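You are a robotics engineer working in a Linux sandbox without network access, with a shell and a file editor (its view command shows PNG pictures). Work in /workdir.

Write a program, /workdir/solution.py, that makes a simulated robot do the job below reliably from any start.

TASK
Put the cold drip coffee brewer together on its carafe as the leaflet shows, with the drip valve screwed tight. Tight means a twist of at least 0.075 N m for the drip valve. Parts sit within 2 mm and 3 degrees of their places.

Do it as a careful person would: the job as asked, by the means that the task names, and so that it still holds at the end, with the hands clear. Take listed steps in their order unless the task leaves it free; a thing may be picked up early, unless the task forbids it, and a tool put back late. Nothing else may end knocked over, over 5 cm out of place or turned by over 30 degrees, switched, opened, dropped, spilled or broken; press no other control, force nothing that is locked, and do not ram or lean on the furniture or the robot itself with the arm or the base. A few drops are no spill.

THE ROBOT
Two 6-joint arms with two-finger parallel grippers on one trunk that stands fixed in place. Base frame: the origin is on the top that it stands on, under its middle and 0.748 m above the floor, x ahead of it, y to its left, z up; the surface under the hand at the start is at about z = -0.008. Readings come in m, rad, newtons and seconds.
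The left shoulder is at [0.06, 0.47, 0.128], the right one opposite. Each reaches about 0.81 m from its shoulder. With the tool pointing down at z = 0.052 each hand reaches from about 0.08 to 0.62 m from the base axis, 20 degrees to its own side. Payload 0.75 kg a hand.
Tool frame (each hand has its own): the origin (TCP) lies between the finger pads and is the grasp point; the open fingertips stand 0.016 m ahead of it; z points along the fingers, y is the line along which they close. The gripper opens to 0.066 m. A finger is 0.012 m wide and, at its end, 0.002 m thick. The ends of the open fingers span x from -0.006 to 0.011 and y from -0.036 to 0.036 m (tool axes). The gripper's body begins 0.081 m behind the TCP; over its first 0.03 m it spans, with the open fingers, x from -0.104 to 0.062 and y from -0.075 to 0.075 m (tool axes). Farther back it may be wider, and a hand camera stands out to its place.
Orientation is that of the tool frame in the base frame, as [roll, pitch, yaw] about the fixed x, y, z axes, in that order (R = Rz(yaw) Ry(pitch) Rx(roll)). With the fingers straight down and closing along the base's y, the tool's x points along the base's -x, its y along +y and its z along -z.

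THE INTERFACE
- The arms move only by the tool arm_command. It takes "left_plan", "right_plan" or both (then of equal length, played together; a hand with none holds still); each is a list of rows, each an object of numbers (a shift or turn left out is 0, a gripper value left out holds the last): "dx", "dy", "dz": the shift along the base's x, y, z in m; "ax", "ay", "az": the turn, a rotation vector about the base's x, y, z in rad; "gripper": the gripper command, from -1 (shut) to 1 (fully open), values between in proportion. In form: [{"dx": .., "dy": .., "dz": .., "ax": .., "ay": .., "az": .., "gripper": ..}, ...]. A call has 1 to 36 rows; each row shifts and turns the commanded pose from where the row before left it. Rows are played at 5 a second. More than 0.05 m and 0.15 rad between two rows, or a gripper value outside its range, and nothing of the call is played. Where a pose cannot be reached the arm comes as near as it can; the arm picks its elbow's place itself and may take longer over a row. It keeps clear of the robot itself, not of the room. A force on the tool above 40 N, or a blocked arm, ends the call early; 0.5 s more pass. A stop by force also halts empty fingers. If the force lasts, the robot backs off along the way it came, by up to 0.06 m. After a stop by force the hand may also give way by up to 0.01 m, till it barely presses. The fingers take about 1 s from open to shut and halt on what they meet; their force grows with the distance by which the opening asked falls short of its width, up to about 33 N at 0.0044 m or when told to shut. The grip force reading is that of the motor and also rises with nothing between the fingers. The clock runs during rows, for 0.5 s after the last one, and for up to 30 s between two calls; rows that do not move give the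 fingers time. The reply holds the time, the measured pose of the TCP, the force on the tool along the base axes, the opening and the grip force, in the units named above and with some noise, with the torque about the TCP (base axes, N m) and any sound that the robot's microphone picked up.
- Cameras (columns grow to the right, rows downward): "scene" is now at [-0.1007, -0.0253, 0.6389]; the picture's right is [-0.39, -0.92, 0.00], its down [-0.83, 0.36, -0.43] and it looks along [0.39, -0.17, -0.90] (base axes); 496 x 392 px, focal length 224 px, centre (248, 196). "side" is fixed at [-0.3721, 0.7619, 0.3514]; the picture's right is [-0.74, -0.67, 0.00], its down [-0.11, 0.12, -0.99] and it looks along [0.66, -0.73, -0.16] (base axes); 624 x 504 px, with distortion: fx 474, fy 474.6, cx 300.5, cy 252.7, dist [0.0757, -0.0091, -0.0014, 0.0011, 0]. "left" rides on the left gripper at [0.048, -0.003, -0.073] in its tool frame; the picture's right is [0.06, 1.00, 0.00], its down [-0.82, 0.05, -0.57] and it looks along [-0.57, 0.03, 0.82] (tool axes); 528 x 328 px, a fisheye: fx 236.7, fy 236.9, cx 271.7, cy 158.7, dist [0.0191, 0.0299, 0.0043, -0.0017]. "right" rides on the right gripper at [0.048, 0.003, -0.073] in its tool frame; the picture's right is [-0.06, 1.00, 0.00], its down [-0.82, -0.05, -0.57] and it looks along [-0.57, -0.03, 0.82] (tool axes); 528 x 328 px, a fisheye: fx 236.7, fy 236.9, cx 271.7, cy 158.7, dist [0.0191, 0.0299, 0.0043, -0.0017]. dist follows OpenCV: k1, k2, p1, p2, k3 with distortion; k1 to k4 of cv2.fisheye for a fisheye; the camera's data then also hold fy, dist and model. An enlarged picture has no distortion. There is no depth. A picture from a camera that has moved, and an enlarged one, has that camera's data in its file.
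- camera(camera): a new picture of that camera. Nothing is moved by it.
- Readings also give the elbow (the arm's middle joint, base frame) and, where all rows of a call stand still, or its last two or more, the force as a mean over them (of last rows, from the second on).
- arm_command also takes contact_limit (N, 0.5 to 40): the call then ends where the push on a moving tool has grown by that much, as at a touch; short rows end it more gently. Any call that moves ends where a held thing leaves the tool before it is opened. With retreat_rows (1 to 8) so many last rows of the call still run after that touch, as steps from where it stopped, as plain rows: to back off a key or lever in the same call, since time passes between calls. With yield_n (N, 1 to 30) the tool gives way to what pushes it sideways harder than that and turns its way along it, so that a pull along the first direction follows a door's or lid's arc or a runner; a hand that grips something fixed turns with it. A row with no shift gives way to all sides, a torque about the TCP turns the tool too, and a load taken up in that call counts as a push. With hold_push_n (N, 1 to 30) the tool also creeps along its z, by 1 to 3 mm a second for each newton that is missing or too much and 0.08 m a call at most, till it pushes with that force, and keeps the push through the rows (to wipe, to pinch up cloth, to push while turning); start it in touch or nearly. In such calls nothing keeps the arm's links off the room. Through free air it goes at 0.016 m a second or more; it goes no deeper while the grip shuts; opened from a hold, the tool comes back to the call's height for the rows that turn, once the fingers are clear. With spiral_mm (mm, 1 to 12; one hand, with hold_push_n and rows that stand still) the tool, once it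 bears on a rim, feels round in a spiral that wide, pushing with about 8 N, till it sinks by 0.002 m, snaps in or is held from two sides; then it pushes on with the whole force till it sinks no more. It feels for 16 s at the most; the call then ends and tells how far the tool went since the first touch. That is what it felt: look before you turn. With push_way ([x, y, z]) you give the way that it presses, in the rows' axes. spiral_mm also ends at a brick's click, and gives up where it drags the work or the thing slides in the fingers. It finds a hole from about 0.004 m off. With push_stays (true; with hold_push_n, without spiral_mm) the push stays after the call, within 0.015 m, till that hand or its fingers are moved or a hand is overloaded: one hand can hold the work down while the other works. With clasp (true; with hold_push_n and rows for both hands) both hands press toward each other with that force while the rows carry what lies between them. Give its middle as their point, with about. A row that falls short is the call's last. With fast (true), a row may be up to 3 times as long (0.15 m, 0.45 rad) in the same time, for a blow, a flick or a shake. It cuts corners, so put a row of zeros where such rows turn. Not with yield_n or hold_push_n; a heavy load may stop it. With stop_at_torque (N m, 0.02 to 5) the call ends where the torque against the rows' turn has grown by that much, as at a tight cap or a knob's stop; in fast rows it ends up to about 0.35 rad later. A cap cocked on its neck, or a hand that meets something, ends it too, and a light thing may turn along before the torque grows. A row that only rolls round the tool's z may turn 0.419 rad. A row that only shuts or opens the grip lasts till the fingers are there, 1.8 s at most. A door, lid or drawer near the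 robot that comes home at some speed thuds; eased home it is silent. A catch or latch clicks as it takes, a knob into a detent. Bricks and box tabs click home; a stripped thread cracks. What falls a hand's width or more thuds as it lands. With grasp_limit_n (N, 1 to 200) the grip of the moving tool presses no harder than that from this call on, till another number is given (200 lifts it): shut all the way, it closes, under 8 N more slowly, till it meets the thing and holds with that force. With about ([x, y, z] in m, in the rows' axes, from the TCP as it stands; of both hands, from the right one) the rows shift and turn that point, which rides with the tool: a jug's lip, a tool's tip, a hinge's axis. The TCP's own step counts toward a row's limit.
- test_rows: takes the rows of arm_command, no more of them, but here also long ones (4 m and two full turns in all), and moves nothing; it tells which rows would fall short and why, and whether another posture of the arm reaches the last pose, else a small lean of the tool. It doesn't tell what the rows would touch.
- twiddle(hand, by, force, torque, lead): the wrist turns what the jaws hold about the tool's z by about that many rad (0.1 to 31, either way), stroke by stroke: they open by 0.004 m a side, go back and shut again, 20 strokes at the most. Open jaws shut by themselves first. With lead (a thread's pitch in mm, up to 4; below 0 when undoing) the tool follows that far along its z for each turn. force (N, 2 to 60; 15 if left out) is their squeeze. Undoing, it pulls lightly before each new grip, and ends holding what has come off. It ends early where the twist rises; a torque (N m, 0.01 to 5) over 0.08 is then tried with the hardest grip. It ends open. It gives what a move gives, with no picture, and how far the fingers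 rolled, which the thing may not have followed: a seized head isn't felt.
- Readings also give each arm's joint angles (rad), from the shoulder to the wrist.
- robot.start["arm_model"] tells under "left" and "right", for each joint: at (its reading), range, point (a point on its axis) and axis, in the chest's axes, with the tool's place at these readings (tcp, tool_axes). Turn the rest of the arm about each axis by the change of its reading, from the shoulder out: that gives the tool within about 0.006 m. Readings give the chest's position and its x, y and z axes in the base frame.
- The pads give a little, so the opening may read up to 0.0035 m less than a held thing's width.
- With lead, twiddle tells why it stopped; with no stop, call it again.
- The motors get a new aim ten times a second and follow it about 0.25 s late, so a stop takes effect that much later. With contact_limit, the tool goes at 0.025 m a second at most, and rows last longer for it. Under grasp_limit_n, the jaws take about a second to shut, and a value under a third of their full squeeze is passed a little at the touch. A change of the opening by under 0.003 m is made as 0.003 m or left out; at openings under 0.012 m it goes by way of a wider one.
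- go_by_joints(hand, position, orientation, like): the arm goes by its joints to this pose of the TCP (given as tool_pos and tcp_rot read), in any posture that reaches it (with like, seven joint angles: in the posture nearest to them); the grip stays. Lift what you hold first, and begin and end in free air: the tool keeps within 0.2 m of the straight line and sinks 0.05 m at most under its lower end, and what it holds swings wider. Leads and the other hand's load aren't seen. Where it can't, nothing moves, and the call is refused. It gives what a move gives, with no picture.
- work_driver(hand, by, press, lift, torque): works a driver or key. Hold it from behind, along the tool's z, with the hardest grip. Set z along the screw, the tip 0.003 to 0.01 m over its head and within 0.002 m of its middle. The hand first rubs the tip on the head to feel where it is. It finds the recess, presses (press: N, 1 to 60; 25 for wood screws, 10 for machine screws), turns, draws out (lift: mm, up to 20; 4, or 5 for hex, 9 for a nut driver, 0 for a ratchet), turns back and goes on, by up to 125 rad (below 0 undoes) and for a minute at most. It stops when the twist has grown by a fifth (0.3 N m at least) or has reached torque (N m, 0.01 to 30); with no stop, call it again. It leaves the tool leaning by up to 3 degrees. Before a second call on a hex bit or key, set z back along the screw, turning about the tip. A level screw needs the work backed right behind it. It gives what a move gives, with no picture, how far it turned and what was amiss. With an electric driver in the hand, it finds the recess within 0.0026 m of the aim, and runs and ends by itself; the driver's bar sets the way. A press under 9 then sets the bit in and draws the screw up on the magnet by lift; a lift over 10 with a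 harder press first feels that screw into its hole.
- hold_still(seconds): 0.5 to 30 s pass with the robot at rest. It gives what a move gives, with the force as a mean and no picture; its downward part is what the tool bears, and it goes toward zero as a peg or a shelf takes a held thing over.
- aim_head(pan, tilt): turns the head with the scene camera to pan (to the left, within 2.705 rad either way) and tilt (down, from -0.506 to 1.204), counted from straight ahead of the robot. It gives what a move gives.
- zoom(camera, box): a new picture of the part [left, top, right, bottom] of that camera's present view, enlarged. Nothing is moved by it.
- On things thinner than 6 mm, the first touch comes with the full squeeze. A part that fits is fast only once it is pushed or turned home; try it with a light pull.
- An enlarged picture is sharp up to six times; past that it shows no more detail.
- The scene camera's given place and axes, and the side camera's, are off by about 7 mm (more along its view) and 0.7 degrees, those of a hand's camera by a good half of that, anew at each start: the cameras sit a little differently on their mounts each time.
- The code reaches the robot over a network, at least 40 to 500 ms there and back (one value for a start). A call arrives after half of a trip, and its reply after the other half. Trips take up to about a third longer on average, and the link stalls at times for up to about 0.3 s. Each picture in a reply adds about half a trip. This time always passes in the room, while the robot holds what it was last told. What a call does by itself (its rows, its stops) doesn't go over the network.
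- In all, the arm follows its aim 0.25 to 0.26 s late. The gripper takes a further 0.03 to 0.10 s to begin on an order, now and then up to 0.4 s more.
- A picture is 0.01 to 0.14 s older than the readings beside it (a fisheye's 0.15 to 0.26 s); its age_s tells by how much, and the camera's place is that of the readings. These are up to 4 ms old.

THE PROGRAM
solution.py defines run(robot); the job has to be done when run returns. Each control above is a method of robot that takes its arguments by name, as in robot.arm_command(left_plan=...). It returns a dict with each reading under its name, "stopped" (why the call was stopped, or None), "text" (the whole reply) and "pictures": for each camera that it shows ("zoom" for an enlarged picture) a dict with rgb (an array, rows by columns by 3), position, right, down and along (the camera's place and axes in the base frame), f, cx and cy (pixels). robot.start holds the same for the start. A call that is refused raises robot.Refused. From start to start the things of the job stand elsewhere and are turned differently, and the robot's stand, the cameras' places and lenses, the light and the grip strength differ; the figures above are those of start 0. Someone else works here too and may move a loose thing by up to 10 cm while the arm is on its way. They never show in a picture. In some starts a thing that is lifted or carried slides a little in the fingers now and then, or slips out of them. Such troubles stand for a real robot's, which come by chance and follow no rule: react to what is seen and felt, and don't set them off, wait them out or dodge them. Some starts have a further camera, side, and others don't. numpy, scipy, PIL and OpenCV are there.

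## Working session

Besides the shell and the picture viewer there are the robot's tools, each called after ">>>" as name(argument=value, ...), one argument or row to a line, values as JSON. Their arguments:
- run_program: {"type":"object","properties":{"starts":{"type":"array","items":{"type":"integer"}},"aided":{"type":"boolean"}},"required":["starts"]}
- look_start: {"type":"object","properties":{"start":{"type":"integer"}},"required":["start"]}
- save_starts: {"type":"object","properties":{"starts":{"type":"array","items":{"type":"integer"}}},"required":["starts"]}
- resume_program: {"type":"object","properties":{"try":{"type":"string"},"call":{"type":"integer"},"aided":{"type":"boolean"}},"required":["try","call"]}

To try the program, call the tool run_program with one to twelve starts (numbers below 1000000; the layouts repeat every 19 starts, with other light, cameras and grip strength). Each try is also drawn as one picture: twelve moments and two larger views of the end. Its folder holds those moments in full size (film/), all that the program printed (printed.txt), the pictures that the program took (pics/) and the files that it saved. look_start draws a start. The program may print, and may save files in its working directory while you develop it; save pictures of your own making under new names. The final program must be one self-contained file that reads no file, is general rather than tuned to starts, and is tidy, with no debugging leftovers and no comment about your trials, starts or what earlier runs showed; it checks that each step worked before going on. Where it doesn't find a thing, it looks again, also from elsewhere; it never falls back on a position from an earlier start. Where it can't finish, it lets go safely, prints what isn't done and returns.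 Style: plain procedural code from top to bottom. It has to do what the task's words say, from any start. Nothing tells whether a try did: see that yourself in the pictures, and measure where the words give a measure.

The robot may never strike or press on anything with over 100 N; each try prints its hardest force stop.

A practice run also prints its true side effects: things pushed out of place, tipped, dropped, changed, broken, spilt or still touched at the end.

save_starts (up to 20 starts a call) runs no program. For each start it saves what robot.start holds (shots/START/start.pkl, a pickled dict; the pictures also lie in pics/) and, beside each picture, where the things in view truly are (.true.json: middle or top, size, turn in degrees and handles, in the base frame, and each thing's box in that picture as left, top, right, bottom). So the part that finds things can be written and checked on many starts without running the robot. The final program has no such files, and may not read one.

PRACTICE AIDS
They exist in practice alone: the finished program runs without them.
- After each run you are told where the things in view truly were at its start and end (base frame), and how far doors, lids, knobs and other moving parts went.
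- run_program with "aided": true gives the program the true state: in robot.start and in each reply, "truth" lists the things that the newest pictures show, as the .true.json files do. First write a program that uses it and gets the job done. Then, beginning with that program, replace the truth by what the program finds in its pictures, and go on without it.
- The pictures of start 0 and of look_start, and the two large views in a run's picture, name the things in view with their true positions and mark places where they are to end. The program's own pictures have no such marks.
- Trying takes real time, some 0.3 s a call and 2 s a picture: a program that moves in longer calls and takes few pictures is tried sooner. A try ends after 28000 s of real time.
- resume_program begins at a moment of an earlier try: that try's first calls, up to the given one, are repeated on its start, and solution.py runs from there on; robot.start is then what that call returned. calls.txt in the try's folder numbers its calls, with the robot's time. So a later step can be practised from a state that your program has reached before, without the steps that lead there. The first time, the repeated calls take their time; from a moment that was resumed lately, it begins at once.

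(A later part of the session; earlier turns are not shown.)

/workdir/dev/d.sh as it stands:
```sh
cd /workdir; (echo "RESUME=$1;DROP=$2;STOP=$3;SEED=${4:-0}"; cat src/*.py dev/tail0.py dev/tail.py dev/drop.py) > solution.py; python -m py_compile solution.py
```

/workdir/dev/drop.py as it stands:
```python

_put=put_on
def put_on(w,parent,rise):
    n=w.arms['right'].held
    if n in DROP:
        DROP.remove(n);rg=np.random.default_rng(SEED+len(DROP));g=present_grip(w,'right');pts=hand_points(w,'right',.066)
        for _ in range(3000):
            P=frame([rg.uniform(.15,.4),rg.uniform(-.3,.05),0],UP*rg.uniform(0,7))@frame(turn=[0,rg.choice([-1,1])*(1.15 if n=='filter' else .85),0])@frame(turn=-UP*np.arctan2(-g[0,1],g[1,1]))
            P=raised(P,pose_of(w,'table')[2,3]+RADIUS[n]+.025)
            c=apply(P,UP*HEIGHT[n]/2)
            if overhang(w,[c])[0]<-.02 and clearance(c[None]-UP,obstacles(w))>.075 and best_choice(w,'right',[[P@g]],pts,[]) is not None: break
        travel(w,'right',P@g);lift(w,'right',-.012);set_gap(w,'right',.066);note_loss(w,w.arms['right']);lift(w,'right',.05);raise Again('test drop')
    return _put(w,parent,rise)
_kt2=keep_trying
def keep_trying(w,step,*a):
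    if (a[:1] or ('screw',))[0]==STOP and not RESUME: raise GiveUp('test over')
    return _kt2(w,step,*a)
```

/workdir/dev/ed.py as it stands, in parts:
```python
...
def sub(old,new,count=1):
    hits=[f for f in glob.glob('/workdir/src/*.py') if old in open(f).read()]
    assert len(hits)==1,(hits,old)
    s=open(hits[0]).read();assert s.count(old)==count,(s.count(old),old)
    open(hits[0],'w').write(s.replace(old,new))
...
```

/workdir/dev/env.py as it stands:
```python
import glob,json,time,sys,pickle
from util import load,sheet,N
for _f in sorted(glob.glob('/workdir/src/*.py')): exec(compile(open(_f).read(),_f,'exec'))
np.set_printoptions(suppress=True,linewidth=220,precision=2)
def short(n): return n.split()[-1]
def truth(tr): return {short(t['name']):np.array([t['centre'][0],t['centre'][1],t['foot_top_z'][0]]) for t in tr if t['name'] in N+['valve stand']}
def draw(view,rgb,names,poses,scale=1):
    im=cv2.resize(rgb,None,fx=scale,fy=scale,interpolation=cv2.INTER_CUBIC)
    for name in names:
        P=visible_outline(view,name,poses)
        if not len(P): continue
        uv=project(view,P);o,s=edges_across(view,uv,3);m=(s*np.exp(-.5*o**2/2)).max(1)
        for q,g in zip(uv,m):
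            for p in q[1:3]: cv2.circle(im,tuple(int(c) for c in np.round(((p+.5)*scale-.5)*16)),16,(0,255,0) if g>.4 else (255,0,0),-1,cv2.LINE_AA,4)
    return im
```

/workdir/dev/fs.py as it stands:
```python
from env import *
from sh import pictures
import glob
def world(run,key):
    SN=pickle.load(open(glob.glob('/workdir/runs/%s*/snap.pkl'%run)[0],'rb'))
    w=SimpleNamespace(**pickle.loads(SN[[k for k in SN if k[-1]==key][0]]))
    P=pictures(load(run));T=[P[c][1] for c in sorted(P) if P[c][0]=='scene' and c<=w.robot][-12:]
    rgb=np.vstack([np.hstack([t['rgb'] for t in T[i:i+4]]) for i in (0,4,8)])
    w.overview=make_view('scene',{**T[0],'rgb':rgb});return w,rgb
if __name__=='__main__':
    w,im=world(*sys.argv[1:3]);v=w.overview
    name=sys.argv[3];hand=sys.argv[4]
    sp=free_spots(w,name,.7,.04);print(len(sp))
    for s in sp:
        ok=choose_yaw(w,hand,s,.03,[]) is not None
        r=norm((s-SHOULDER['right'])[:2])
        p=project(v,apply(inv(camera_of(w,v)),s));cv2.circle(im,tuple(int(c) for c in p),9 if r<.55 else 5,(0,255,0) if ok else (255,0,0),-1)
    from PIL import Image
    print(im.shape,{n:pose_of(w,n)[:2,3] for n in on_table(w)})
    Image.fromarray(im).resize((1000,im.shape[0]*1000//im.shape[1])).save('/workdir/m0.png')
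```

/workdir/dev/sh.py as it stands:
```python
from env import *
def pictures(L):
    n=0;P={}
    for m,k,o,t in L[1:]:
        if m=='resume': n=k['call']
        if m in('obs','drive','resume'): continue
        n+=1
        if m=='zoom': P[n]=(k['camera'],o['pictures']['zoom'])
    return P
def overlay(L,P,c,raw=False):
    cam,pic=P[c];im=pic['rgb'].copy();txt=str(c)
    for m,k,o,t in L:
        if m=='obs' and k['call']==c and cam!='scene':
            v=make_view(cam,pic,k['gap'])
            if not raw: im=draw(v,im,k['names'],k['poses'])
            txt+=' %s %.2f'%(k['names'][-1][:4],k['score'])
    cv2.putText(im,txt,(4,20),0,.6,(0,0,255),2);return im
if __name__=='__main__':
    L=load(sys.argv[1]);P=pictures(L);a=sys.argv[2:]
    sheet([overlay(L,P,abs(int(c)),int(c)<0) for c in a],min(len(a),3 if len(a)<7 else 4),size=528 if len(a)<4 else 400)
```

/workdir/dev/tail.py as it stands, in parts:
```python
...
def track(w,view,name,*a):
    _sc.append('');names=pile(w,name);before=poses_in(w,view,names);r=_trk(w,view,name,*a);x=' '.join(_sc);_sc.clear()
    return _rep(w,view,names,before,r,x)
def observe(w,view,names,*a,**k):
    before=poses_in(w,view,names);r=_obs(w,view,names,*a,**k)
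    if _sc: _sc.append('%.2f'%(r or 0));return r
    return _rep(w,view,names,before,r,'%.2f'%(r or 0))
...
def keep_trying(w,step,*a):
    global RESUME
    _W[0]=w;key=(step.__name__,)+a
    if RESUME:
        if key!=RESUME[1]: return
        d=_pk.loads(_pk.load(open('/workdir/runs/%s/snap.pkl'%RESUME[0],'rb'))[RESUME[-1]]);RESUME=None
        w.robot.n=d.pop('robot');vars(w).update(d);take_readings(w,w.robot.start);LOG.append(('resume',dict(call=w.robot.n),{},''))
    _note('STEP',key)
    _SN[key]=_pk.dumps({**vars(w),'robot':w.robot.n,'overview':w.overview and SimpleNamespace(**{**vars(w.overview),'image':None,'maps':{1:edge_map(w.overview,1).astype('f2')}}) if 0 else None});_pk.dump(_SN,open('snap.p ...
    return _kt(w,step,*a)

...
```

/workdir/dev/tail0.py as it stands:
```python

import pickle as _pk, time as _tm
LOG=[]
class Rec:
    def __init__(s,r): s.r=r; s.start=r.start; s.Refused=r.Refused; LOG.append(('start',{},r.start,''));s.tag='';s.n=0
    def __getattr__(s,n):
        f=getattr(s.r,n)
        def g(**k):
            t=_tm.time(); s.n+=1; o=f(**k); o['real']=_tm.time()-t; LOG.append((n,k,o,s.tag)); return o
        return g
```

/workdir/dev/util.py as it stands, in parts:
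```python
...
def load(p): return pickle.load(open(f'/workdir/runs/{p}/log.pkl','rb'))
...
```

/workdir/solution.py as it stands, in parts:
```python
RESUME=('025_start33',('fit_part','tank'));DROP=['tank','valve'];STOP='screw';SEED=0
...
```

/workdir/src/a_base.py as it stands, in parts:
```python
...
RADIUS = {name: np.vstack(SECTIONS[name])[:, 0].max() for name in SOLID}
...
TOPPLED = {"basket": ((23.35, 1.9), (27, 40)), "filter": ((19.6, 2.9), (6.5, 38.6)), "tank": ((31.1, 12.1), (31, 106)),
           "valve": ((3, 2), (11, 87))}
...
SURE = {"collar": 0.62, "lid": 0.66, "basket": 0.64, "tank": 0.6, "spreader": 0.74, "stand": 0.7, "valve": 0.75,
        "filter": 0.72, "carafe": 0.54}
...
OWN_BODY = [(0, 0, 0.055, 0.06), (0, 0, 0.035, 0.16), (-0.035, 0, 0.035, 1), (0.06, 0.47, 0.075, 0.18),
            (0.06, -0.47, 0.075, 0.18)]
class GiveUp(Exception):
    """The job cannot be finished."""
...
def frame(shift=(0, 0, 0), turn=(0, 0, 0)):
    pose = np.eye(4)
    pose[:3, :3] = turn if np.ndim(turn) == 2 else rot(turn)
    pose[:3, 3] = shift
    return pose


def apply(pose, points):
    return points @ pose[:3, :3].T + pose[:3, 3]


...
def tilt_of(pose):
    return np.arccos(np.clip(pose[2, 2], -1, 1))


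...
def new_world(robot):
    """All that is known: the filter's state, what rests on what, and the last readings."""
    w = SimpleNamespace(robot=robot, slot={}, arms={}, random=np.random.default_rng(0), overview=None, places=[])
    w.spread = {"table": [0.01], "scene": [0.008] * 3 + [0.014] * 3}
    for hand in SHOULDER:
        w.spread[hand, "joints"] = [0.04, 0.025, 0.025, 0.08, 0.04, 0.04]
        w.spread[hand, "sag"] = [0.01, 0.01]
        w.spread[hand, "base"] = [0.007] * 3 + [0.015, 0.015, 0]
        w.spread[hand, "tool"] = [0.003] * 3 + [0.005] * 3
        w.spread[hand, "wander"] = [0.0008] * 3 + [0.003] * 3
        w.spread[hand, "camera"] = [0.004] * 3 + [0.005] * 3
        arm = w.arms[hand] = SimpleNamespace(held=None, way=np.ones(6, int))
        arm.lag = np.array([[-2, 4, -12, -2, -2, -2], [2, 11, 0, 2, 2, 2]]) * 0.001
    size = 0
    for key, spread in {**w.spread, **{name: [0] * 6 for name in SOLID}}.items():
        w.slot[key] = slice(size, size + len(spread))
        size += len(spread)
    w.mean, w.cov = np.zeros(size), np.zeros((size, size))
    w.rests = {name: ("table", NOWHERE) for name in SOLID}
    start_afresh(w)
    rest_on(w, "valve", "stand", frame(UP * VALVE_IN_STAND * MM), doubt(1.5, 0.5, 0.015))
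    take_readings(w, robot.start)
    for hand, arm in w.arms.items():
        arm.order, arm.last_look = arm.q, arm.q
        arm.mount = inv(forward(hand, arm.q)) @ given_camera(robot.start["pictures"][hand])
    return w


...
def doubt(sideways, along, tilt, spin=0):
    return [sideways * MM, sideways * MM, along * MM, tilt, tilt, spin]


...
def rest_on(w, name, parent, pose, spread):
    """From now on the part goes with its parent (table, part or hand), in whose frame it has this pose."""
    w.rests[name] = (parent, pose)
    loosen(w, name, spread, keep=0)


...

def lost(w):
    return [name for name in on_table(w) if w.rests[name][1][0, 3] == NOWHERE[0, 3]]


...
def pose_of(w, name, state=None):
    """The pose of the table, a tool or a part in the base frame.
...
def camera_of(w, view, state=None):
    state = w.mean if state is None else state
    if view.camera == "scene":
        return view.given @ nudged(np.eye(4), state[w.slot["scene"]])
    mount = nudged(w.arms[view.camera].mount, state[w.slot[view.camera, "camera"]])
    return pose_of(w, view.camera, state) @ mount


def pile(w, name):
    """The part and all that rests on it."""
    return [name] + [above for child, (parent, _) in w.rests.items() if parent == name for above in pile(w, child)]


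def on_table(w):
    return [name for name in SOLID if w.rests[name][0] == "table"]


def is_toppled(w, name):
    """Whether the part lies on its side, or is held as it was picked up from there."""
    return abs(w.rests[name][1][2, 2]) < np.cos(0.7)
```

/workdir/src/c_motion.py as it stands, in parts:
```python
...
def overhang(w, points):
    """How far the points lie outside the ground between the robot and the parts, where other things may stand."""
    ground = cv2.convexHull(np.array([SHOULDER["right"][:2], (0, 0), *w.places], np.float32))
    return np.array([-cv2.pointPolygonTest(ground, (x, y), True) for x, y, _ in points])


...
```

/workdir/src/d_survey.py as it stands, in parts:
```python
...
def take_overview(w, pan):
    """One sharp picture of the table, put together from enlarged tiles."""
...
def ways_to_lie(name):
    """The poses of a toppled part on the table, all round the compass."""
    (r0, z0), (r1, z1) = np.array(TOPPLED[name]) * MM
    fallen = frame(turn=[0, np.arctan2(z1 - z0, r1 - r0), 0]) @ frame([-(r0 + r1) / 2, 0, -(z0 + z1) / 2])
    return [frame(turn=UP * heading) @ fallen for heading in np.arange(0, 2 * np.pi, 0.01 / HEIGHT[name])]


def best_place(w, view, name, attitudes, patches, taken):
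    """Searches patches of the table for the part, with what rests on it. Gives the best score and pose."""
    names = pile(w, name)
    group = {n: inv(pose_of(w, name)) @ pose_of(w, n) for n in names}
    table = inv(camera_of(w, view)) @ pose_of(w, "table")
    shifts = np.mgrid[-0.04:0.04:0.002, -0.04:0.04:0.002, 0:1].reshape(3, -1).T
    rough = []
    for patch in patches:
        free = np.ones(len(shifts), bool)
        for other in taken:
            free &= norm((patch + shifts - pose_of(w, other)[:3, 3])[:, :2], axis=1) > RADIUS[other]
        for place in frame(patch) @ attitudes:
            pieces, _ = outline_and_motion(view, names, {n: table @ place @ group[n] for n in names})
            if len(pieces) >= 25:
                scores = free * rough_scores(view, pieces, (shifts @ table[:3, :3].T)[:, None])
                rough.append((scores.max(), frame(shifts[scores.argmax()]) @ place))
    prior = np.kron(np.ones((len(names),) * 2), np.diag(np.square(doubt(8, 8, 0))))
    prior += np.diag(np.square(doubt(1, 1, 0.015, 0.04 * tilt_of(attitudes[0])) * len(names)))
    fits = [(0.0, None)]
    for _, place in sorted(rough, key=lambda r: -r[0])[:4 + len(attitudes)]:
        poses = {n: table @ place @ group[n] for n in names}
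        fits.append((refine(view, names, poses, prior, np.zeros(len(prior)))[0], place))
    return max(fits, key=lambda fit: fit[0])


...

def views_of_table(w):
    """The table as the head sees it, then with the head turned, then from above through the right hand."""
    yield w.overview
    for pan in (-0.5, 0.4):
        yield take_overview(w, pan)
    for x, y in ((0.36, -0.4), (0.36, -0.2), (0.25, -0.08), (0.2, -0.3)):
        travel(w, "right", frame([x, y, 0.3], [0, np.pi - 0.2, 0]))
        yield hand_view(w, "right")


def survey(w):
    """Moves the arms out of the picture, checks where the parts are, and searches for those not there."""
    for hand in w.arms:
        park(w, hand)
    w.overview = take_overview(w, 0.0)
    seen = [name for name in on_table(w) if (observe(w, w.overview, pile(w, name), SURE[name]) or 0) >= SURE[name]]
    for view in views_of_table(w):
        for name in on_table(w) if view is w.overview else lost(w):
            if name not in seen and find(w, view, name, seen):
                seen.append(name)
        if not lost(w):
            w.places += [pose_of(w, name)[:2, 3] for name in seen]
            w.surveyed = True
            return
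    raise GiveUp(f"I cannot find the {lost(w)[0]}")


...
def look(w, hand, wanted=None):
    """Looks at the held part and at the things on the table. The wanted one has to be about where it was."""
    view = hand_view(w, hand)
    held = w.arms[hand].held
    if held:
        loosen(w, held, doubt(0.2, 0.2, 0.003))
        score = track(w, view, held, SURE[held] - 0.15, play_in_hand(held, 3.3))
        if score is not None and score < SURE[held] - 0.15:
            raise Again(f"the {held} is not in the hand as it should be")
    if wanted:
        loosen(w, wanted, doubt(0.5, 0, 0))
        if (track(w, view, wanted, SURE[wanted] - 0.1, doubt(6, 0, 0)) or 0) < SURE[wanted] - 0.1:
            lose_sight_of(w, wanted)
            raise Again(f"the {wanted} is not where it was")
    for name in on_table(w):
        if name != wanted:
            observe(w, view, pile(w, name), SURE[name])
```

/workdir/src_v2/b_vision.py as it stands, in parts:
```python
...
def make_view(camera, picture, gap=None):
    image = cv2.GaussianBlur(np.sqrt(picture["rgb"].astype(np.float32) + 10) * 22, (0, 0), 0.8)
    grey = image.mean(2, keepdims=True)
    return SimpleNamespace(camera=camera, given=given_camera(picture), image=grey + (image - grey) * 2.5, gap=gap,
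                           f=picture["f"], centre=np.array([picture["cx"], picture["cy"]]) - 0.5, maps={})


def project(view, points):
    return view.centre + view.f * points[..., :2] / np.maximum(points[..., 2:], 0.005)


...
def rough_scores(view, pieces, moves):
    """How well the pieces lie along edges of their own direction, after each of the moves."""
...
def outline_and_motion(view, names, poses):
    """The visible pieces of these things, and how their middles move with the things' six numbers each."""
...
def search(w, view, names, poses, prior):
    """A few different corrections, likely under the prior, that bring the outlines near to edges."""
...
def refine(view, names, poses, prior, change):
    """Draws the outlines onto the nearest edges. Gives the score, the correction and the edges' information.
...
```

```bash
cd /workdir/dev; cat ed.py; python - <<'E'
from ed import *
import re
p='/workdir/src/d_survey.py';s=open(p).read()
a=s.index('def best_place');b=s.index('def views_of_table')
s=s[:a]+'''def best_place(w, view, name, attitudes, taken, earlier=None):
    """Searches the table for the part, with what rests on it. Gives the best score and pose.

    If there is an earlier view from the same place, only what is new since then counts.
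    """
    names = pile(w, name)
    group = {n: inv(pose_of(w, name)) @ pose_of(w, n) for n in names}
    table = inv(camera_of(w, view)) @ pose_of(w, "table")
    patches = np.mgrid[0:0.57:0.08, -0.6:0.61:0.08, 0:1].reshape(3, -1).T
    shifts = np.mgrid[-0.04:0.04:0.002, -0.04:0.04:0.002, 0:1].reshape(3, -1).T
    moves, rough = (shifts @ table[:3, :3].T)[:, None], []
    for patch in patches[overhang(w, patches) < 0.2] if w.places else patches:
        free = np.ones(len(shifts), bool)
        for other in taken:
            free &= norm((patch + shifts - pose_of(w, other)[:3, 3])[:, :2], axis=1) > RADIUS[other]
        for place in frame(patch) @ attitudes:
            pieces, _ = outline_and_motion(view, names, {n: table @ place @ group[n] for n in names})
            if len(pieces) >= 25:
                old = np.maximum(rough_scores(earlier, pieces, moves), 0) if earlier else 0
                scores = free * (rough_scores(view, pieces, moves) - old)
                rough.append((scores.max(), frame(shifts[scores.argmax()]) @ place))
    prior = np.kron(np.ones((len(names),) * 2), np.diag(np.square(doubt(8, 8, 0))))
    prior += np.diag(np.square(doubt(1, 1, 0.015, 0.04 * tilt_of(attitudes[0])) * len(names)))
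    fits = [(0.0, None)]
    for _, place in sorted(rough, key=lambda r: -r[0])[:4]:
        poses = {n: table @ place @ group[n] for n in names}
        fits.append((refine(view, names, poses, prior, np.zeros(len(prior)))[0], place))
    return max(fits, key=lambda fit: fit[0])


def find(w, view, name, taken):
    """Searches a view for a part on the table, and tells whether it was found. One that got lost may have toppled."""
    score, pose = best_place(w, view, name, [np.eye(4)], taken)
    found = score >= SURE[name]
    if w.places and view is w.overview and name in lost(w) and name in TOPPLED and score < SURE[name] + 0.08:
        lying_score, lying = best_place(w, view, name, ways_to_lie(name), taken, w.first_overview)
        if lying_score > (score if found else 0.6):
            found, pose = True, lying
    if found:
        rest_on(w, name, "table", pose, doubt(30, 0.3, 0.003, 0.06 * tilt_of(pose)))
        observe(w, view, pile(w, name))
    return found


'''+s[b:]
s=s.replace('''    w.overview = take_overview(w, 0.0)
''','''    w.overview = take_overview(w, 0.0)
    w.first_overview = w.first_overview or w.overview
''')
open(p,'w').write(s)
p='/workdir/src/a_base.py';s=open(p).read()
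s=s.replace('''    w = SimpleNamespace(robot=robot, slot={}, arms={}, random=np.random.default_rng(0), overview=None, places=[])
''','''    w = SimpleNamespace(robot=robot, slot={}, arms={}, random=np.random.default_rng(0), failures=0,
                        first_overview=None, overview=None, places=[])
''')
open(p,'w').write(s)
p='tail.py';s=open(p).read()
s=re.sub(r"'overview':w.overview and .* if 0 else None\}","'overview':None,'first_overview':None}",s)
s=s.replace("[RESUME[-1]]);RESUME=None\n","""[RESUME[-1]])
        T=[l[2]['pictures']['zoom'] for l in _pk.load(open('/workdir/runs/%s/log.pkl'%RESUME[0],'rb')) if l[0]=='zoom'][:12]
        d['overview']=d['first_overview']=make_view('scene',{**T[0],'rgb':np.vstack([np.hstack([t['rgb'] for t in T[i:i+4]]) for i in (0,4,8)])});RESUME=None
""")
open(p,'w').write(s)
E
grep -n "first_overview" tail.py | cut -c1-120; grep -n "best_place\|find\b" mock.py; sh d.sh "('025_start33',('fit_part','valve'))" "['valve']" None 0
```

```text
import glob
def sub(old,new,count=1):
    hits=[f for f in glob.glob('/workdir/src/*.py') if old in open(f).read()]
    assert len(hits)==1,(hits,old)
    s=open(hits[0]).read();assert s.count(old)==count,(s.count(old),old)
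    open(hits[0],'w').write(s.replace(old,new))
def func(name,new):
    import re
    for f in glob.glob('/workdir/src/*.py'):
        s=open(f).read();m=re.search(r'^def %s\(.*?(?=^def |^# ---|^[A-Z_]+ =|\Z)'%name,s,re.S|re.M)
        if m: open(f,'w').write(s[:m.start()]+(new.strip('\n')+'\n\n\n' if new else '')+s[m.end():]);return
    raise KeyError(name)
70:        d['overview']=d['first_overview']=make_view('scene',{**T[0],'rgb':np.vstack([np.hstack([t['rgb'] for t in T[i
73:    _SN[key]=_pk.dumps({**vars(w),'robot':w.robot.n,'overview':None,'first_overview':None});_pk.dump(_SN,open('snap.p
```

>>> resume_program(
  try="025_start33",
  call=281,
  aided=true,
)

```text
start 33: the program ran to its end; ended at 852 s after 206 calls; force stops 0; side effects: none; picture: runs/029_start33/film.png
truly, at the start (base frame, m): glass carafe middle [0.279, -0.215, 0.037], turned 155.0 degrees; wooden collar middle [0.176, 0.147, 0.006], turned 109.0 degrees; grounds basket middle [0.303, -0.07, 0.021], turned -171.0 degrees; mesh filter middle [0.447, 0.041, 0.015], turned -83.0 degrees; drip spreader middle [0.171, -0.116, 0.003], turned 152.0 degrees; drip tank middle [0.193, 0.006, 0.048], turned 65.0 degrees; wooden tank lid middle [0.396, -0.222, 0.008], turned -124.0 degrees; drip valve middle [0.168, -0.382, 0.05], turned 81.0 degrees; arcade stick case middle [0.388, 0.538, 0.04], turned -100.0 degrees; shaft sleeve middle [0.418, 0.325, 0.017], turned 80.0 degrees; small black button middle [0.331, 0.345, 0.007], turned 80.0 degrees; valve stand middle [0.169, -0.382, 0.017], turned -99.0 degrees; small black button middle [0.271, 0.355, 0.007], turned 80.0 degrees; dust washer middle [0.409, 0.268, 0.016], turned 80.0 degrees; tea set leaflet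 middle [0.308, -0.68, 0.128], turned -100.0 degrees; small black button middle [0.321, 0.285, 0.007], turned 80.0 degrees
truly, at the end (base frame, m): glass carafe middle [0.279, -0.211, 0.037], turned 149.0 degrees; wooden collar middle [0.28, -0.211, 0.083], turned -124.0 degrees; grounds basket middle [0.281, -0.211, 0.072], turned 172.0 degrees; drip spreader middle [0.28, -0.212, 0.101], turned 121.0 degrees; drip tank middle [0.281, -0.21, 0.139], turned 33.0 degrees; wooden tank lid middle [0.28, -0.21, 0.198], turned 132.0 degrees; drip valve middle [0.281, -0.21, 0.178], turned -36.0 degrees; valve stand middle [0.167, -0.384, 0.017], turned -99.0 degrees; small black button middle [0.271, 0.355, 0.007], turned 80.0 degrees; tea set leaflet middle [0.308, -0.68, 0.128], turned -100.0 degrees; arcade stick case middle [0.388, 0.538, 0.04], turned -100.0 degrees; small black button middle [0.331, 0.345, 0.007], turned 80.0 degrees; small orange button middle [0.261, 0.295, 0.007], turned 80.0 degrees; small black button middle [0.321, 0.285, 0.007], turned 80.0 degrees; shaft sleeve middle [0.418, 0.325, 0.017], turned 80.0 degrees; small black button middle [0.251, 0.235, 0.007], turned 80.0 degrees
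The brewer is put together and its valve is tight.
real 732 s, calls 525 s
```

```bash
cd /workdir; grep -n "search\|!!\|obs valve\|lower\|set_down\|pick\|screw_stroke" runs/029_start33/trace.txt | cut -d: -f2- | cut -c1-130 | tail -42
```

```text
 291    lower [-0.7 -0.3 0.8][-0.0 0.0 -0.3] n=4
 293    obs valve  0.84 0.84 d [0.1 -0.5 0.1] on right [-0.0 0.2 0.7] ax [-6.3 -1.2]
 295    obs valve  0.82 0.82 d [-0.5 -0.2 0.0] on right [-0.0 0.1 0.6] ax [-6.0 -1.0]
 318    search valve 1 scene 0.74 [-10 -44]
 318    search valve 65 scene 0.66 [249 -142]
 318    obs valve 0.62 d [-0.4 1.3 -0.2] on table [248.2 -140.6 2.7] ax [-56.7 6.6]
 318  pick right valve
 320    obs valve  0.61 0.61 d [0.0 0.0 0.0] on table [248.2 -140.6 2.7] ax [-56.7 6.6]
 320    !! Again('the valve is not where it was')
 338    search valve 1 scene 0.60 [-10 38]
 338    search valve 65 scene 0.67 [249 -142]
 338    obs valve 0.64 d [-0.5 1.2 -0.2] on table [248.0 -140.7 2.6] ax [-56.6 6.7]
 338  pick right valve
 340    obs valve  0.64 0.64 d [0.0 0.0 0.0] on table [248.0 -140.7 2.6] ax [-56.6 6.7]
 340    !! Again('the valve is not where it was')
 358    search stand 1 scene 0.85 [166 -384]
 358    search valve 1 scene 0.66 [-6 36]
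 358    search valve 65 scene 0.67 [253 -144]
 358    obs valve 0.66 d [0.6 -0.3 -4.9] on table [255.1 -141.9 2.7] ax [-56.6 7.1]
 358    search carafe 1 scene 0.78 [288 -220]
 358  pick right valve
 366    obs valve  0.65 0.65 d [0.0 0.0 0.0] on table [245.8 -145.7 2.3] ax [-56.5 7.7]
 366    !! Again('the valve is not where it was')
 384    search valve 1 scene 0.61 [-8 -44]
 384    search valve 65 scene 0.66 [247 -146]
 384    obs valve 0.66 d [-0.6 1.1 -0.3] on table [246.1 -144.8 2.7] ax [-56.6 7.4]
 384  pick right valve
 386    obs valve  0.65 0.64 d [4.5 -3.8 2.3] on table [245.1 -143.1 2.6] ax [-56.5 7.9]
 388    obs valve  0.71 0.72 d [0.0 -1.2 -0.1] on table [244.8 -144.7 2.3] ax [-56.4 8.2]
 398    lower [-0.2 0.4 0.9][0.2 0.3 -0.1] n=5
 400    obs valve  0.90 0.91 d [0.4 -0.2 0.9] on right [-4.8 -0.2 -0.2] ax [41.2 0.0]
 402    obs valve  0.92 0.92 d [0.1 0.1 0.1] on right [-4.8 -0.1 -0.2] ax [41.2 -0.0]
 402  pick right valve
 405    obs valve  0.92 0.92 d [0.0 -0.1 0.1] on right [-4.7 -0.1 -0.3] ax [41.2 -0.0]
 408    obs valve  0.88 0.88 d [-0.1 0.3 0.0] on right [-4.8 -0.1 -0.3] ax [41.3 0.2]
 422    lower [-0.2 -0.1 -0.9][0.2 0.1 -0.1] n=13
 423    obs valve  0.85 0.86 d [-0.1 -0.1 0.2] on right [-4.7 -0.1 -0.4] ax [41.3 0.2]
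 427    obs valve  0.94 0.96 d [0.0 -0.0 -0.5] on tank [-0.1 -0.2 42.8] ax [-0.2 -0.1]
 446    screw_stroke 4.11 0.11 n=17
 455    screw_stroke 5.27 -0.01 n=8
 465    screw_stroke 5.27 -0.04 n=9
 483    screw_stroke 4.84 0.12 n=17
```

```bash
cd /workdir/dev; python - <<'E'
from ed import *
sub('''        free = np.ones(len(shifts), bool)
        for other in taken:
            free &= norm((patch + shifts - pose_of(w, other)[:3, 3])[:, :2], axis=1) > RADIUS[other]
''','''        free = np.all([norm((patch + shifts)[:, :2] - disc[:2], axis=1) > disc[2] for disc in occupied], axis=0)
''')
sub('''    moves, rough = (shifts @ table[:3, :3].T)[:, None], []
''','''    occupied = OWN_BODY + [(*pose_of(w, other)[:2, 3], RADIUS[other]) for other in taken]
    moves, rough = (shifts @ table[:3, :3].T)[:, None], []
''')
sub('''        if (track(w, view, wanted, SURE[wanted] - 0.1, doubt(6, 0, 0)) or 0) < SURE[wanted] - 0.1:
''','''        enough = 0.5 if is_toppled(w, wanted) else SURE[wanted] - 0.1
        if (track(w, view, wanted, enough, doubt(6, 0, 0)) or 0) < enough:
''')
E
sh d.sh "('025_start37',('fit_part','basket'))" "['basket','filter']" "'spreader'" 0
```

```text
(no output)
```

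>>> resume_program(
  try="025_start37",
  call=54,
  aided=true,
)

```text
start 37: the program ran to its end; ended at 340 s after 171 calls; force stops 0; side effects: none; picture: runs/030_start37/film.png
truly, at the start (base frame, m): glass carafe middle [0.217, -0.216, 0.038], turned -30.0 degrees; wooden collar middle [0.136, 0.103, 0.007], turned 14.0 degrees; grounds basket middle [0.174, -0.009, 0.022], turned 36.0 degrees; mesh filter middle [0.357, 0.04, 0.015], turned 56.0 degrees; drip spreader middle [0.267, 0.083, 0.004], turned -111.0 degrees; drip tank middle [0.359, -0.083, 0.048], turned 81.0 degrees; wooden tank lid middle [0.448, -0.246, 0.008], turned 132.0 degrees; drip valve middle [0.351, -0.216, 0.051], turned 98.0 degrees; tea set leaflet middle [0.452, -0.581, 0.128], turned -91.0 degrees; valve stand middle [0.352, -0.215, 0.018], turned -82.0 degrees; brewer leaflet middle [0.621, -0.084, 0.128], turned -92.0 degrees; small orange button middle [0.324, 0.315, 0.008], turned 89.0 degrees; small black button middle [0.263, 0.316, 0.008], turned 89.0 degrees; ball top middle [0.413, 0.306, 0.02], turned 89.0 degrees; small black button middle [0.325, 0.376, 0.008], turned 89.0 degrees; small orange button middle [0.264, 0.377, 0.008], turned 89.0 degrees
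truly, at the end (base frame, m): glass carafe middle [0.217, -0.216, 0.038], turned -30.0 degrees; wooden collar middle [0.217, -0.216, 0.084], turned -86.0 degrees; grounds basket middle [0.186, 0.015, 0.029], turned -110.0 degrees; mesh filter middle [0.357, 0.04, 0.015], turned 56.0 degrees; drip spreader middle [0.267, 0.083, 0.004], turned -111.0 degrees; drip tank middle [0.359, -0.083, 0.048], turned 81.0 degrees; wooden tank lid middle [0.448, -0.246, 0.008], turned 132.0 degrees; drip valve middle [0.351, -0.216, 0.051], turned 98.0 degrees; small black button middle [0.265, 0.438, 0.008], turned 89.0 degrees; small black button middle [0.326, 0.437, 0.008], turned 89.0 degrees; small orange button middle [0.264, 0.377, 0.008], turned 89.0 degrees; tea set leaflet middle [0.452, -0.581, 0.128], turned -91.0 degrees; small black button middle [0.325, 0.376, 0.008], turned 89.0 degrees; shaft sleeve middle [0.415, 0.43, 0.018], turned 89.0 degrees; small black button middle [0.263, 0.316, 0.008], turned 89.0 degrees; small orange button middle [0.324, 0.315, 0.008], turned 89.0 degrees
Not done: fit the basket, fit the filter, fit the spreader, fit the tank, fit the lid, fit the valve, screw the valve tight (I cannot find the spreader).
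real 272 s, calls 153 s
```

```bash
cd /workdir; grep -n "search\|!!\|obs basket .* on [rt]\|obs filter .* on [rt]\|lower\|set_down\|pick\|STEP" runs/030_start37/trace.txt | cut -d: -f2- | cut -c1-120 | grep -v "obs filter 0\|obs basket 0"| tail -70
```

```text
  54  STEP ('fit_part', 'basket')
  54  pick right basket
  56    obs basket  0.88 0.88 d [0.0 -0.3 0.6] on table [168.7 -5.4 0.2] ax [0.0 -0.0]
  58    obs basket  0.90 0.90 d [0.1 0.1 0.1] on table [168.9 -5.3 0.2] ax [-0.0 -0.1]
  68    lower [0.6 0.5 0.8][0.2 -0.0 -0.1] n=6
  70    obs basket  0.88 0.88 d [0.5 -0.2 0.1] on right [0.1 -0.0 -0.9] ax [-0.2 0.1]
  72    obs basket  0.89 0.89 d [0.0 0.2 0.0] on right [0.0 -0.0 -0.9] ax [0.1 0.1]
  94    search basket 1 scene 0.63 [238 80]
  94    search basket 33 scene 0.51 [275 -262]
 107    search basket 1 scene 0.47 [236 80]
 120    search basket 1 scene 0.65 [238 80]
 120  pick right basket
 123    obs basket  0.31 0.31 d [0.0 0.0 0.0] on table [241.0 81.0 -0.0] ax [0.0 0.0]
 123    !! Again('the basket is not where it was')
 142    search basket 1 scene 0.62 [236 78]
 142    search basket 33 scene 0.49 [275 -262]
 155    search basket 1 scene 0.50 [238 78]
 168    search basket 1 scene 0.64 [238 80]
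 168  pick right basket
 171    obs basket  0.32 0.31 d [0.0 0.0 0.0] on table [240.3 80.8 -0.0] ax [0.0 -0.0]
 171    !! Again('the basket is not where it was')
 190    search lid 1 scene 0.77 [432 -242]
 190    search basket 1 scene 0.65 [240 82]
 190    search basket 33 scene 0.49 [271 -262]
 190    search tank 1 scene 0.77 [360 -80]
 190    search spreader 1 scene 0.69 [268 88]
 190    search stand 1 scene 0.89 [342 -212]
 190    search filter 1 scene 0.92 [352 42]
 190    search carafe 1 scene 0.76 [210 -214]
 203    search spreader 1 scene 0.64 [270 90]
 216    search spreader 1 scene 0.50 [554 -188]
 218    search spreader 1 right 0.58 [474 -402]
 220    search spreader 1 right 0.51 [472 -236]
 222    search spreader 1 right 0.60 [280 90]
 224    search spreader 1 right 0.57 [390 -40]
 224    !! GiveUp('I cannot find the spreader')
 224  STEP ('clear_hands',)
```

```bash
cd /workdir/dev; cat > ov.py <<'E'
from fs import *
from PIL import Image
run,call=sys.argv[1],int(sys.argv[2]);P=pictures(load(run));T=[P[c][1] for c in sorted(P) if P[c][0]=='scene' and c<=call][-12:]
rgb=np.vstack([np.hstack([t['rgb'] for t in T[i:i+4]]) for i in (0,4,8)])
v=make_view('scene',{**T[0],'rgb':rgb})
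x,y=map(int,project(v,apply(inv(v.given),np.array([*map(float,sys.argv[3:5]),0]))))
Image.fromarray(rgb[max(0,y-200):y+200,max(0,x-300):x+300]).save('/workdir/m0.png')
E
python ov.py 030_start37 94 .22 .04
```

```text
(no output)
```

View /workdir/m0.png

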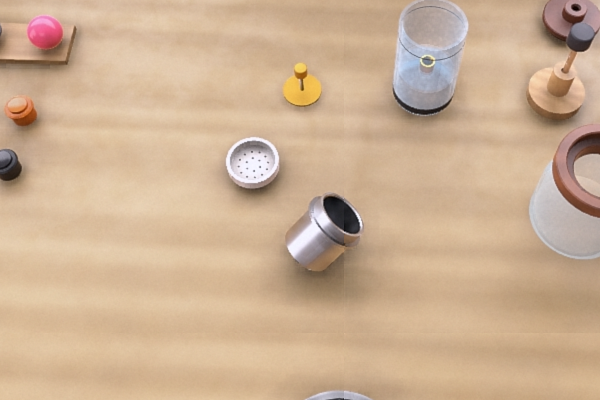

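```bash
cd /workdir/dev; cat > mg.py <<'E'
from fs import *
import os
def ov(P,call):
    T=[P[c][1] for c in sorted(P) if P[c][0]=='scene' and c<=call][-12:]
    rgb=np.vstack([np.hstack([t['rgb'] for t in T[i:i+4]]) for i in (0,4,8)])
    return make_view('scene',{**T[0],'rgb':rgb})
def test(run):
    L=load(run);T=[l[2]['pictures']['zoom'] for l in L if l[0]=='zoom'][:12]
    v=make_view('scene',{**T[0],'rgb':np.vstack([np.hstack([t['rgb'] for t in T[i:i+4]]) for i in (0,4,8)])})
    w=new_world(SimpleNamespace(start=L[0][2]));seen=[];R={}
    for n in on_table(w):
        R[n]=[best_place(w,v,n,[np.eye(4)],seen)[0]]
        if find(w,v,n,seen): seen.append(n)
    for n in on_table(w):
        R[n]+=[observe(w,v,pile(w,n),2),best_place(w,v,n,[np.eye(4)],[n])[0],best_place(w,v,n,[np.eye(4)],seen)[0]]
    return R
from multiprocessing import Pool
J=sorted(os.path.basename(r) for r in glob.glob('/workdir/runs/02[45]_*'))
R=Pool(os.cpu_count()).map(test,J)
for n in R[0]:
    a=np.array([r[n] for r in R],float);print(n,SURE[n],'true',np.sort(a[:,0])[:4],'again',np.sort(a[:,1])[:3],'false',np.sort(a[:,2])[-3:],'false free',np.sort(a[:,3])[-3:])
E
python - <<'E'
from ed import *
sub('''[(*pose_of(w, other)[:2, 3], RADIUS[other]) for other in taken]''','''[(*pose_of(w, other)[:2, 3], 0.8 * (RADIUS[other] + RADIUS[name])) for other in taken]''')
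E
nproc; time OMP_NUM_THREADS=1 python mg.py
```

```text
2
collar 0.62 true [0.76 0.78 0.79 0.79] again [0.76 0.78 0.78] false [0.46 0.46 0.47] false free [0.47 0.47 0.5 ]
lid 0.66 true [0.76 0.76 0.76 0.78] again [0.77 0.77 0.78] false [0.61 0.61 0.62] false free [0.51 0.53 0.55]
basket 0.64 true [0.75 0.75 0.76 0.77] again [0.74 0.75 0.76] false [0.71 0.71 0.71] false free [0.54 0.55 0.55]
tank 0.6 true [0.76 0.77 0.78 0.78] again [0.76 0.77 0.78] false [0.48 0.62 0.65] false free [0.45 0.62 0.65]
spreader 0.74 true [0.84 0.86 0.87 0.88] again [0.84 0.86 0.87] false [0.76 0.77 0.79] false free [0.6  0.63 0.63]
stand 0.7 true [0.86 0.87 0.88 0.88] again [0.86 0.88 0.88] false [0.57 0.59 0.71] false free [0.52 0.52 0.71]
filter 0.72 true [0.89 0.9  0.9  0.91] again [0.89 0.89 0.9 ] false [0.62 0.63 0.67] false free [0.6  0.61 0.66]
carafe 0.54 true [0.57 0.58 0.58 0.59] again [0.56 0.58 0.58] false [0.49 0.52 0.54] false free [0.45 0.52 0.54]
real	9m26.909s
user	17m56.973s
sys	0m3.905s
```

```bash
cd /workdir; python - <<'E'
import glob,re,collections
S=collections.defaultdict(list)
for f in sorted(glob.glob('runs/02[45]_*/trace.txt')):
    for l in open(f):
        m=re.search(r'obs (\w+)(\+*)  (\d\.\d\d) (\d\.\d\d) .* on (\w+)',l)
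        if m: S[m[1]+m[2],'hand' if m[5] in('left','right') else m[5]].append((max(float(m[3]),float(m[4])),f[14:-10]))
for k in sorted(S): print(k,len(S[k]),' '.join('%.2f/%s'%x for x in sorted(S[k])[:4]))
E
```

```text
('basket', 'collar') 23 0.78/30 0.80/33 0.83/20 0.83/29
('basket', 'hand') 129 0.76/35 0.79/17 0.79/17 0.81/29
('basket', 'table') 60 0.73/35 0.73/35 0.74/35 0.75/17
('carafe', 'hand') 33 0.48/22 0.54/30 0.56/30 0.58/23
('carafe', 'table') 56 0.48/22 0.55/33 0.56/30 0.56/30
('carafe+', 'carafe') 46 0.75/30 0.78/33 0.80/16 0.80/20
('carafe++', 'collar') 46 0.78/30 0.78/33 0.81/29 0.81/29
('carafe+++', 'basket') 46 0.77/33 0.79/29 0.79/29 0.79/33
('carafe++++', 'basket') 45 0.66/33 0.67/14 0.67/29 0.67/30
('carafe+++++', 'collar') 46 0.41/14 0.42/14 0.45/14 0.58/16
('carafe++++++', 'tank') 46 0.71/33 0.74/29 0.74/30 0.74/35
('carafe+++++++', 'tank') 105 0.58/34 0.62/28 0.69/14 0.69/14
('collar', 'carafe') 23 0.84/30 0.85/29 0.86/33 0.86/35
('collar', 'hand') 136 0.78/29 0.78/29 0.78/35 0.79/33
('collar', 'table') 74 0.11/29 0.11/33 0.14/18 0.78/29
('filter', 'basket') 23 0.79/29 0.79/33 0.81/32 0.82/18
('filter', 'hand') 175 0.78/17 0.79/14 0.80/14 0.80/22
('filter', 'table') 110 0.06/16 0.16/37 0.78/29 0.81/16
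('lid', 'hand') 118 0.75/30 0.77/30 0.77/33 0.78/29
('lid', 'table') 50 0.77/33 0.78/30 0.78/33 0.79/15
('lid', 'tank') 22 0.77/29 0.79/33 0.80/30 0.81/35
('spreader', 'basket') 23 0.81/21 0.83/24 0.83/29 0.84/14
('spreader', 'hand') 139 0.79/28 0.79/30 0.80/16 0.81/15
('spreader', 'table') 70 0.81/15 0.85/15 0.85/15 0.86/30
('stand+', 'stand') 44 0.77/33 0.81/33 0.82/14 0.82/24
('tank', 'collar') 22 0.62/29 0.67/20 0.68/14 0.70/27
('tank', 'hand') 112 0.71/29 0.72/14 0.73/20 0.73/27
('tank', 'table') 46 0.63/29 0.65/14 0.65/31 0.66/29
('valve', 'hand') 95 0.70/27 0.73/18 0.75/30 0.76/16
('valve', 'tank') 20 0.89/30 0.91/17 0.92/28 0.93/23
```

```bash
cd /workdir/dev; python - <<'E'
from ed import *
import re
for f in glob.glob('/workdir/src/[d-f]*.py'):
    s=open(f).read();open(f,'w').write(re.sub(r'SURE\[(\w+)\]',r'sure(w, \1)',s))
sub('''def lost(w):''','''def sure(w, name):
    """The score that proves a part. After failures a little less will do, in case the light is poor."""
    return SURE[name] - 0.02 * min(w.failures, 4)


def lost(w):''')
sub('''    raise GiveUp(f"I cannot find the {lost(w)[0]}")''','''    trouble = Again if w.failures < 4 else GiveUp
    raise trouble(f"I cannot find the {lost(w)[0]}")''')
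sub('''    seen = [name for name in on_table(w) if (observe(w, w.overview, pile(w, name), sure(w, name)) or 0) >= sure(w, name)]''',
'''    seen = [n for n in on_table(w) if (observe(w, w.overview, pile(w, n), sure(w, n)) or 0) >= sure(w, n)]''')
E
sed -i "s/(1.15 if n=='filter' else .85)/(1.2 if n in ('filter','basket') else .85)/" drop.py
sh d.sh "('025_start37',('fit_part','basket'))" "['basket','filter']" "'spreader'" 0
```

```text
(no output)
```

>>> resume_program(
  try="025_start37",
  call=54,
  aided=true,
)

```text
start 37: the program ran to its end; ended at 610 s after 296 calls; force stops 0; side effects: none; picture: runs/031_start37/film.png
truly, at the start (base frame, m): glass carafe middle [0.217, -0.216, 0.038], turned -30.0 degrees; wooden collar middle [0.136, 0.103, 0.007], turned 14.0 degrees; grounds basket middle [0.174, -0.009, 0.022], turned 36.0 degrees; mesh filter middle [0.357, 0.04, 0.015], turned 56.0 degrees; drip spreader middle [0.267, 0.083, 0.004], turned -111.0 degrees; drip tank middle [0.359, -0.083, 0.048], turned 81.0 degrees; wooden tank lid middle [0.448, -0.246, 0.008], turned 132.0 degrees; drip valve middle [0.351, -0.216, 0.051], turned 98.0 degrees; tea set leaflet middle [0.452, -0.581, 0.128], turned -91.0 degrees; valve stand middle [0.352, -0.215, 0.018], turned -82.0 degrees; brewer leaflet middle [0.621, -0.084, 0.128], turned -92.0 degrees; small orange button middle [0.324, 0.315, 0.008], turned 89.0 degrees; small black button middle [0.263, 0.316, 0.008], turned 89.0 degrees; ball top middle [0.413, 0.306, 0.02], turned 89.0 degrees; small black button middle [0.325, 0.376, 0.008], turned 89.0 degrees; small orange button middle [0.264, 0.377, 0.008], turned 89.0 degrees
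truly, at the end (base frame, m): glass carafe middle [0.217, -0.216, 0.038], turned -30.0 degrees; wooden collar middle [0.217, -0.215, 0.084], turned -86.0 degrees; grounds basket middle [0.218, -0.215, 0.073], turned 75.0 degrees; mesh filter middle [0.217, -0.215, 0.069], turned 71.0 degrees; drip spreader middle [0.267, 0.083, 0.004], turned -111.0 degrees; drip tank middle [0.359, -0.083, 0.048], turned 81.0 degrees; wooden tank lid middle [0.448, -0.246, 0.008], turned 132.0 degrees; drip valve middle [0.351, -0.216, 0.051], turned 98.0 degrees; small black button middle [0.265, 0.438, 0.008], turned 89.0 degrees; small black button middle [0.326, 0.437, 0.008], turned 89.0 degrees; small orange button middle [0.264, 0.377, 0.008], turned 89.0 degrees; tea set leaflet middle [0.452, -0.581, 0.128], turned -91.0 degrees; small black button middle [0.325, 0.376, 0.008], turned 89.0 degrees; shaft sleeve middle [0.415, 0.43, 0.018], turned 89.0 degrees; small black button middle [0.263, 0.316, 0.008], turned 89.0 degrees; small orange button middle [0.324, 0.315, 0.008], turned 89.0 degrees
Not done: fit the spreader, fit the tank, fit the lid, fit the valve, screw the valve tight (test over).
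real 408 s, calls 308 s
```

```bash
cd /workdir; grep -n "search\|!!\|obs basket .* on [rt]\|obs filter .* on [rt]\|lower\|set_down\|pick\|STEP" runs/031_start37/trace.txt | cut -d: -f2- | cut -c1-120 | grep -v "obs filter 0\|obs basket 0"| tail -70
```

```text
 107    obs basket  0.93 0.93 d [-0.7 1.5 -0.6] on right [-3.4 0.1 1.0] ax [40.8 -1.1]
 109    obs basket  0.94 0.95 d [0.0 0.0 0.0] on right [-3.4 0.1 1.0] ax [40.8 -1.1]
 109    pick right basket
 109    set_down right
 111      obs basket  0.94 0.94 d [0.0 -0.0 0.0] on right [-3.4 0.1 1.0] ax [40.8 -1.1]
 116      lower [-0.4 0.0 0.5][0.2 0.0 -0.0] n=4
 120      obs basket  0.86 0.86 d [-0.2 0.2 0.3] on table [210.0 -60.0 0.3] ax [-0.0 0.0]
 120  pick right basket
 122    obs basket  0.87 0.87 d [0.1 -0.2 0.4] on table [210.0 -60.0 0.3] ax [-0.0 -0.0]
 124    obs basket  0.90 0.90 d [-0.1 -0.1 -0.0] on table [209.9 -60.1 0.3] ax [-0.0 -0.0]
 130    lower [0.3 -0.6 0.8][-0.1 -0.2 0.2] n=3
 132    obs basket  0.88 0.88 d [0.3 0.1 -0.0] on right [-0.7 0.0 0.9] ax [0.1 -0.2]
 134    obs basket  0.88 0.88 d [0.1 0.3 -0.0] on right [-0.8 -0.0 0.9] ax [0.4 -0.2]
 136    obs basket  0.89 0.89 d [0.0 0.1 -0.0] on right [-0.8 0.0 0.9] ax [0.5 -0.2]
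 138    obs basket  0.89 0.89 d [0.0 0.0 -0.0] on right [-0.8 0.0 0.9] ax [0.5 -0.2]
 152    lower [0.4 0.6 -0.7][0.1 -0.3 0.0] n=9
 153    obs basket  0.88 0.88 d [-0.2 -0.1 0.5] on right [-0.7 0.0 0.4] ax [0.4 -0.3]
 157  STEP ('fit_part', 'filter')
 157    pick left filter
 166      obs filter  0.86 0.87 d [-0.3 2.2 -0.4] on table [352.9 42.3 0.1] ax [0.0 0.0]
 168      obs filter  0.07 0.07 d [0.0 0.0 0.0] on table [352.9 42.3 0.1] ax [0.0 0.0]
 168      !! Again('the filter is not where it was')
 186    search filter 1 scene 0.95 [438 60]
 186    pick left filter
 188      obs filter  0.91 0.91 d [-0.5 0.1 0.3] on table [441.7 60.7 0.0] ax [0.0 -0.0]
 190      obs filter  0.92 0.92 d [0.0 -0.2 0.2] on table [441.7 60.6 0.0] ax [0.0 0.0]
 198      lower [-0.5 0.7 -1.7][0.1 0.3 0.1] n=4
 205    set_down left
 212      lower [0.6 -0.4 -0.0][-0.1 -0.2 -0.2] n=4
 216      obs filter  0.92 0.92 d [0.6 -0.5 0.0] on table [270.3 -15.3 0.0] ax [-0.0 -0.0]
 217  pick right filter
 219    obs filter  0.92 0.92 d [0.1 -0.3 -0.2] on table [270.2 -15.4 -0.0] ax [0.0 -0.0]
 221    obs filter  0.96 0.96 d [-0.1 0.2 -0.1] on table [270.1 -15.4 -0.0] ax [0.0 -0.0]
 228    lower [-0.8 -1.5 -1.3][-0.3 0.2 0.1] n=4
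 230    obs filter  0.92 0.93 d [-0.7 -1.7 0.2] on right [-0.3 0.1 -1.5] ax [0.2 -0.1]
 232    obs filter  0.86 0.87 d [-0.2 -0.1 -0.1] on right [-0.2 -0.0 -1.4] ax [0.1 0.1]
 255    search filter 1 scene 0.48 [552 -184]
 255    search filter 26 scene 0.80 [265 -321]
 255  pick right filter
 257    obs filter  0.83 0.83 d [0.7 -0.1 -0.4] on table [266.5 -320.2 19.3] ax [-0.9 -53.8]
 259    obs filter  0.83 0.83 d [0.1 -0.1 -0.2] on table [266.7 -320.2 19.2] ax [-1.2 -53.8]
 267    lower [0.6 0.0 0.6][0.1 -0.0 0.0] n=6
 269    obs filter  0.86 0.86 d [0.4 0.3 -0.1] on right [-2.1 0.0 -3.4] ax [53.8 0.0]
 271    obs filter  0.83 0.83 d [-0.1 0.1 -0.0] on right [-2.3 0.1 -3.2] ax [53.7 0.1]
 271  set_down right
 273    obs filter  0.89 0.89 d [0.0 -0.1 0.0] on right [-2.3 0.1 -3.2] ax [53.7 0.2]
 278    lower [-0.3 0.1 0.1][0.1 -0.0 0.2] n=4
 282    obs filter  0.88 0.88 d [1.1 -2.5 -0.6] on table [208.4 -38.5 19.3] ax [-45.3 -29.2]
 282  pick right filter
 285    obs filter  0.85 0.85 d [-1.1 -0.4 0.1] on table [208.0 -38.5 19.3] ax [-45.3 -29.2]
 287    obs filter  0.84 0.84 d [-0.1 -0.1 -0.1] on table [208.0 -38.7 19.2] ax [-45.3 -29.2]
 298    lower [0.3 0.2 -0.3][0.3 -0.0 -0.0] n=8
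 300    obs filter  0.81 0.82 d [0.1 -0.1 -0.4] on right [3.9 0.0 -2.5] ax [-54.0 0.1]
 302    obs filter  0.92 0.92 d [-0.0 -0.0 0.2] on right [3.9 0.0 -2.5] ax [-54.2 0.1]
 302    pick right filter
 302    set_down right
 305      obs filter  0.91 0.91 d [0.1 -0.0 -0.0] on right [3.9 0.0 -2.4] ax [-54.2 -0.0]
 311      lower [-0.7 -0.5 0.5][0.2 0.5 -0.1] n=5
 315      obs filter  0.97 0.97 d [-1.2 0.1 -0.0] on table [239.1 -44.9 -0.0] ax [-0.0 -0.0]
 315  pick right filter
 317    obs filter  0.90 0.89 d [0.1 0.1 -0.1] on table [239.1 -45.0 -0.1] ax [-0.0 -0.0]
 319    obs filter  0.90 0.90 d [0.1 -0.1 -0.1] on table [239.2 -45.1 -0.1] ax [-0.1 -0.0]
 325    lower [-0.8 -0.1 -0.8][-0.1 0.0 0.2] n=4
 327    obs filter  0.88 0.88 d [-0.7 -0.2 0.4] on right [1.0 -0.0 -1.0] ax [0.0 0.2]
 329    obs filter  0.89 0.89 d [0.0 -0.0 -0.1] on right [1.0 -0.0 -0.9] ax [-0.1 0.2]
 331    obs filter  0.89 0.89 d [0.1 0.1 0.0] on right [0.9 -0.0 -0.9] ax [-0.0 0.2]
 333    obs filter  0.86 0.89 d [-0.0 0.0 0.1] on right [0.9 -0.0 -1.0] ax [0.0 0.2]
 344    lower [-0.7 0.4 -0.3][0.1 -0.1 0.0] n=9
 345    obs filter  0.89 0.90 d [-0.0 -0.1 0.0] on right [1.0 -0.0 -1.1] ax [-0.0 0.3]
 349  STEP ('clear_hands',)
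```

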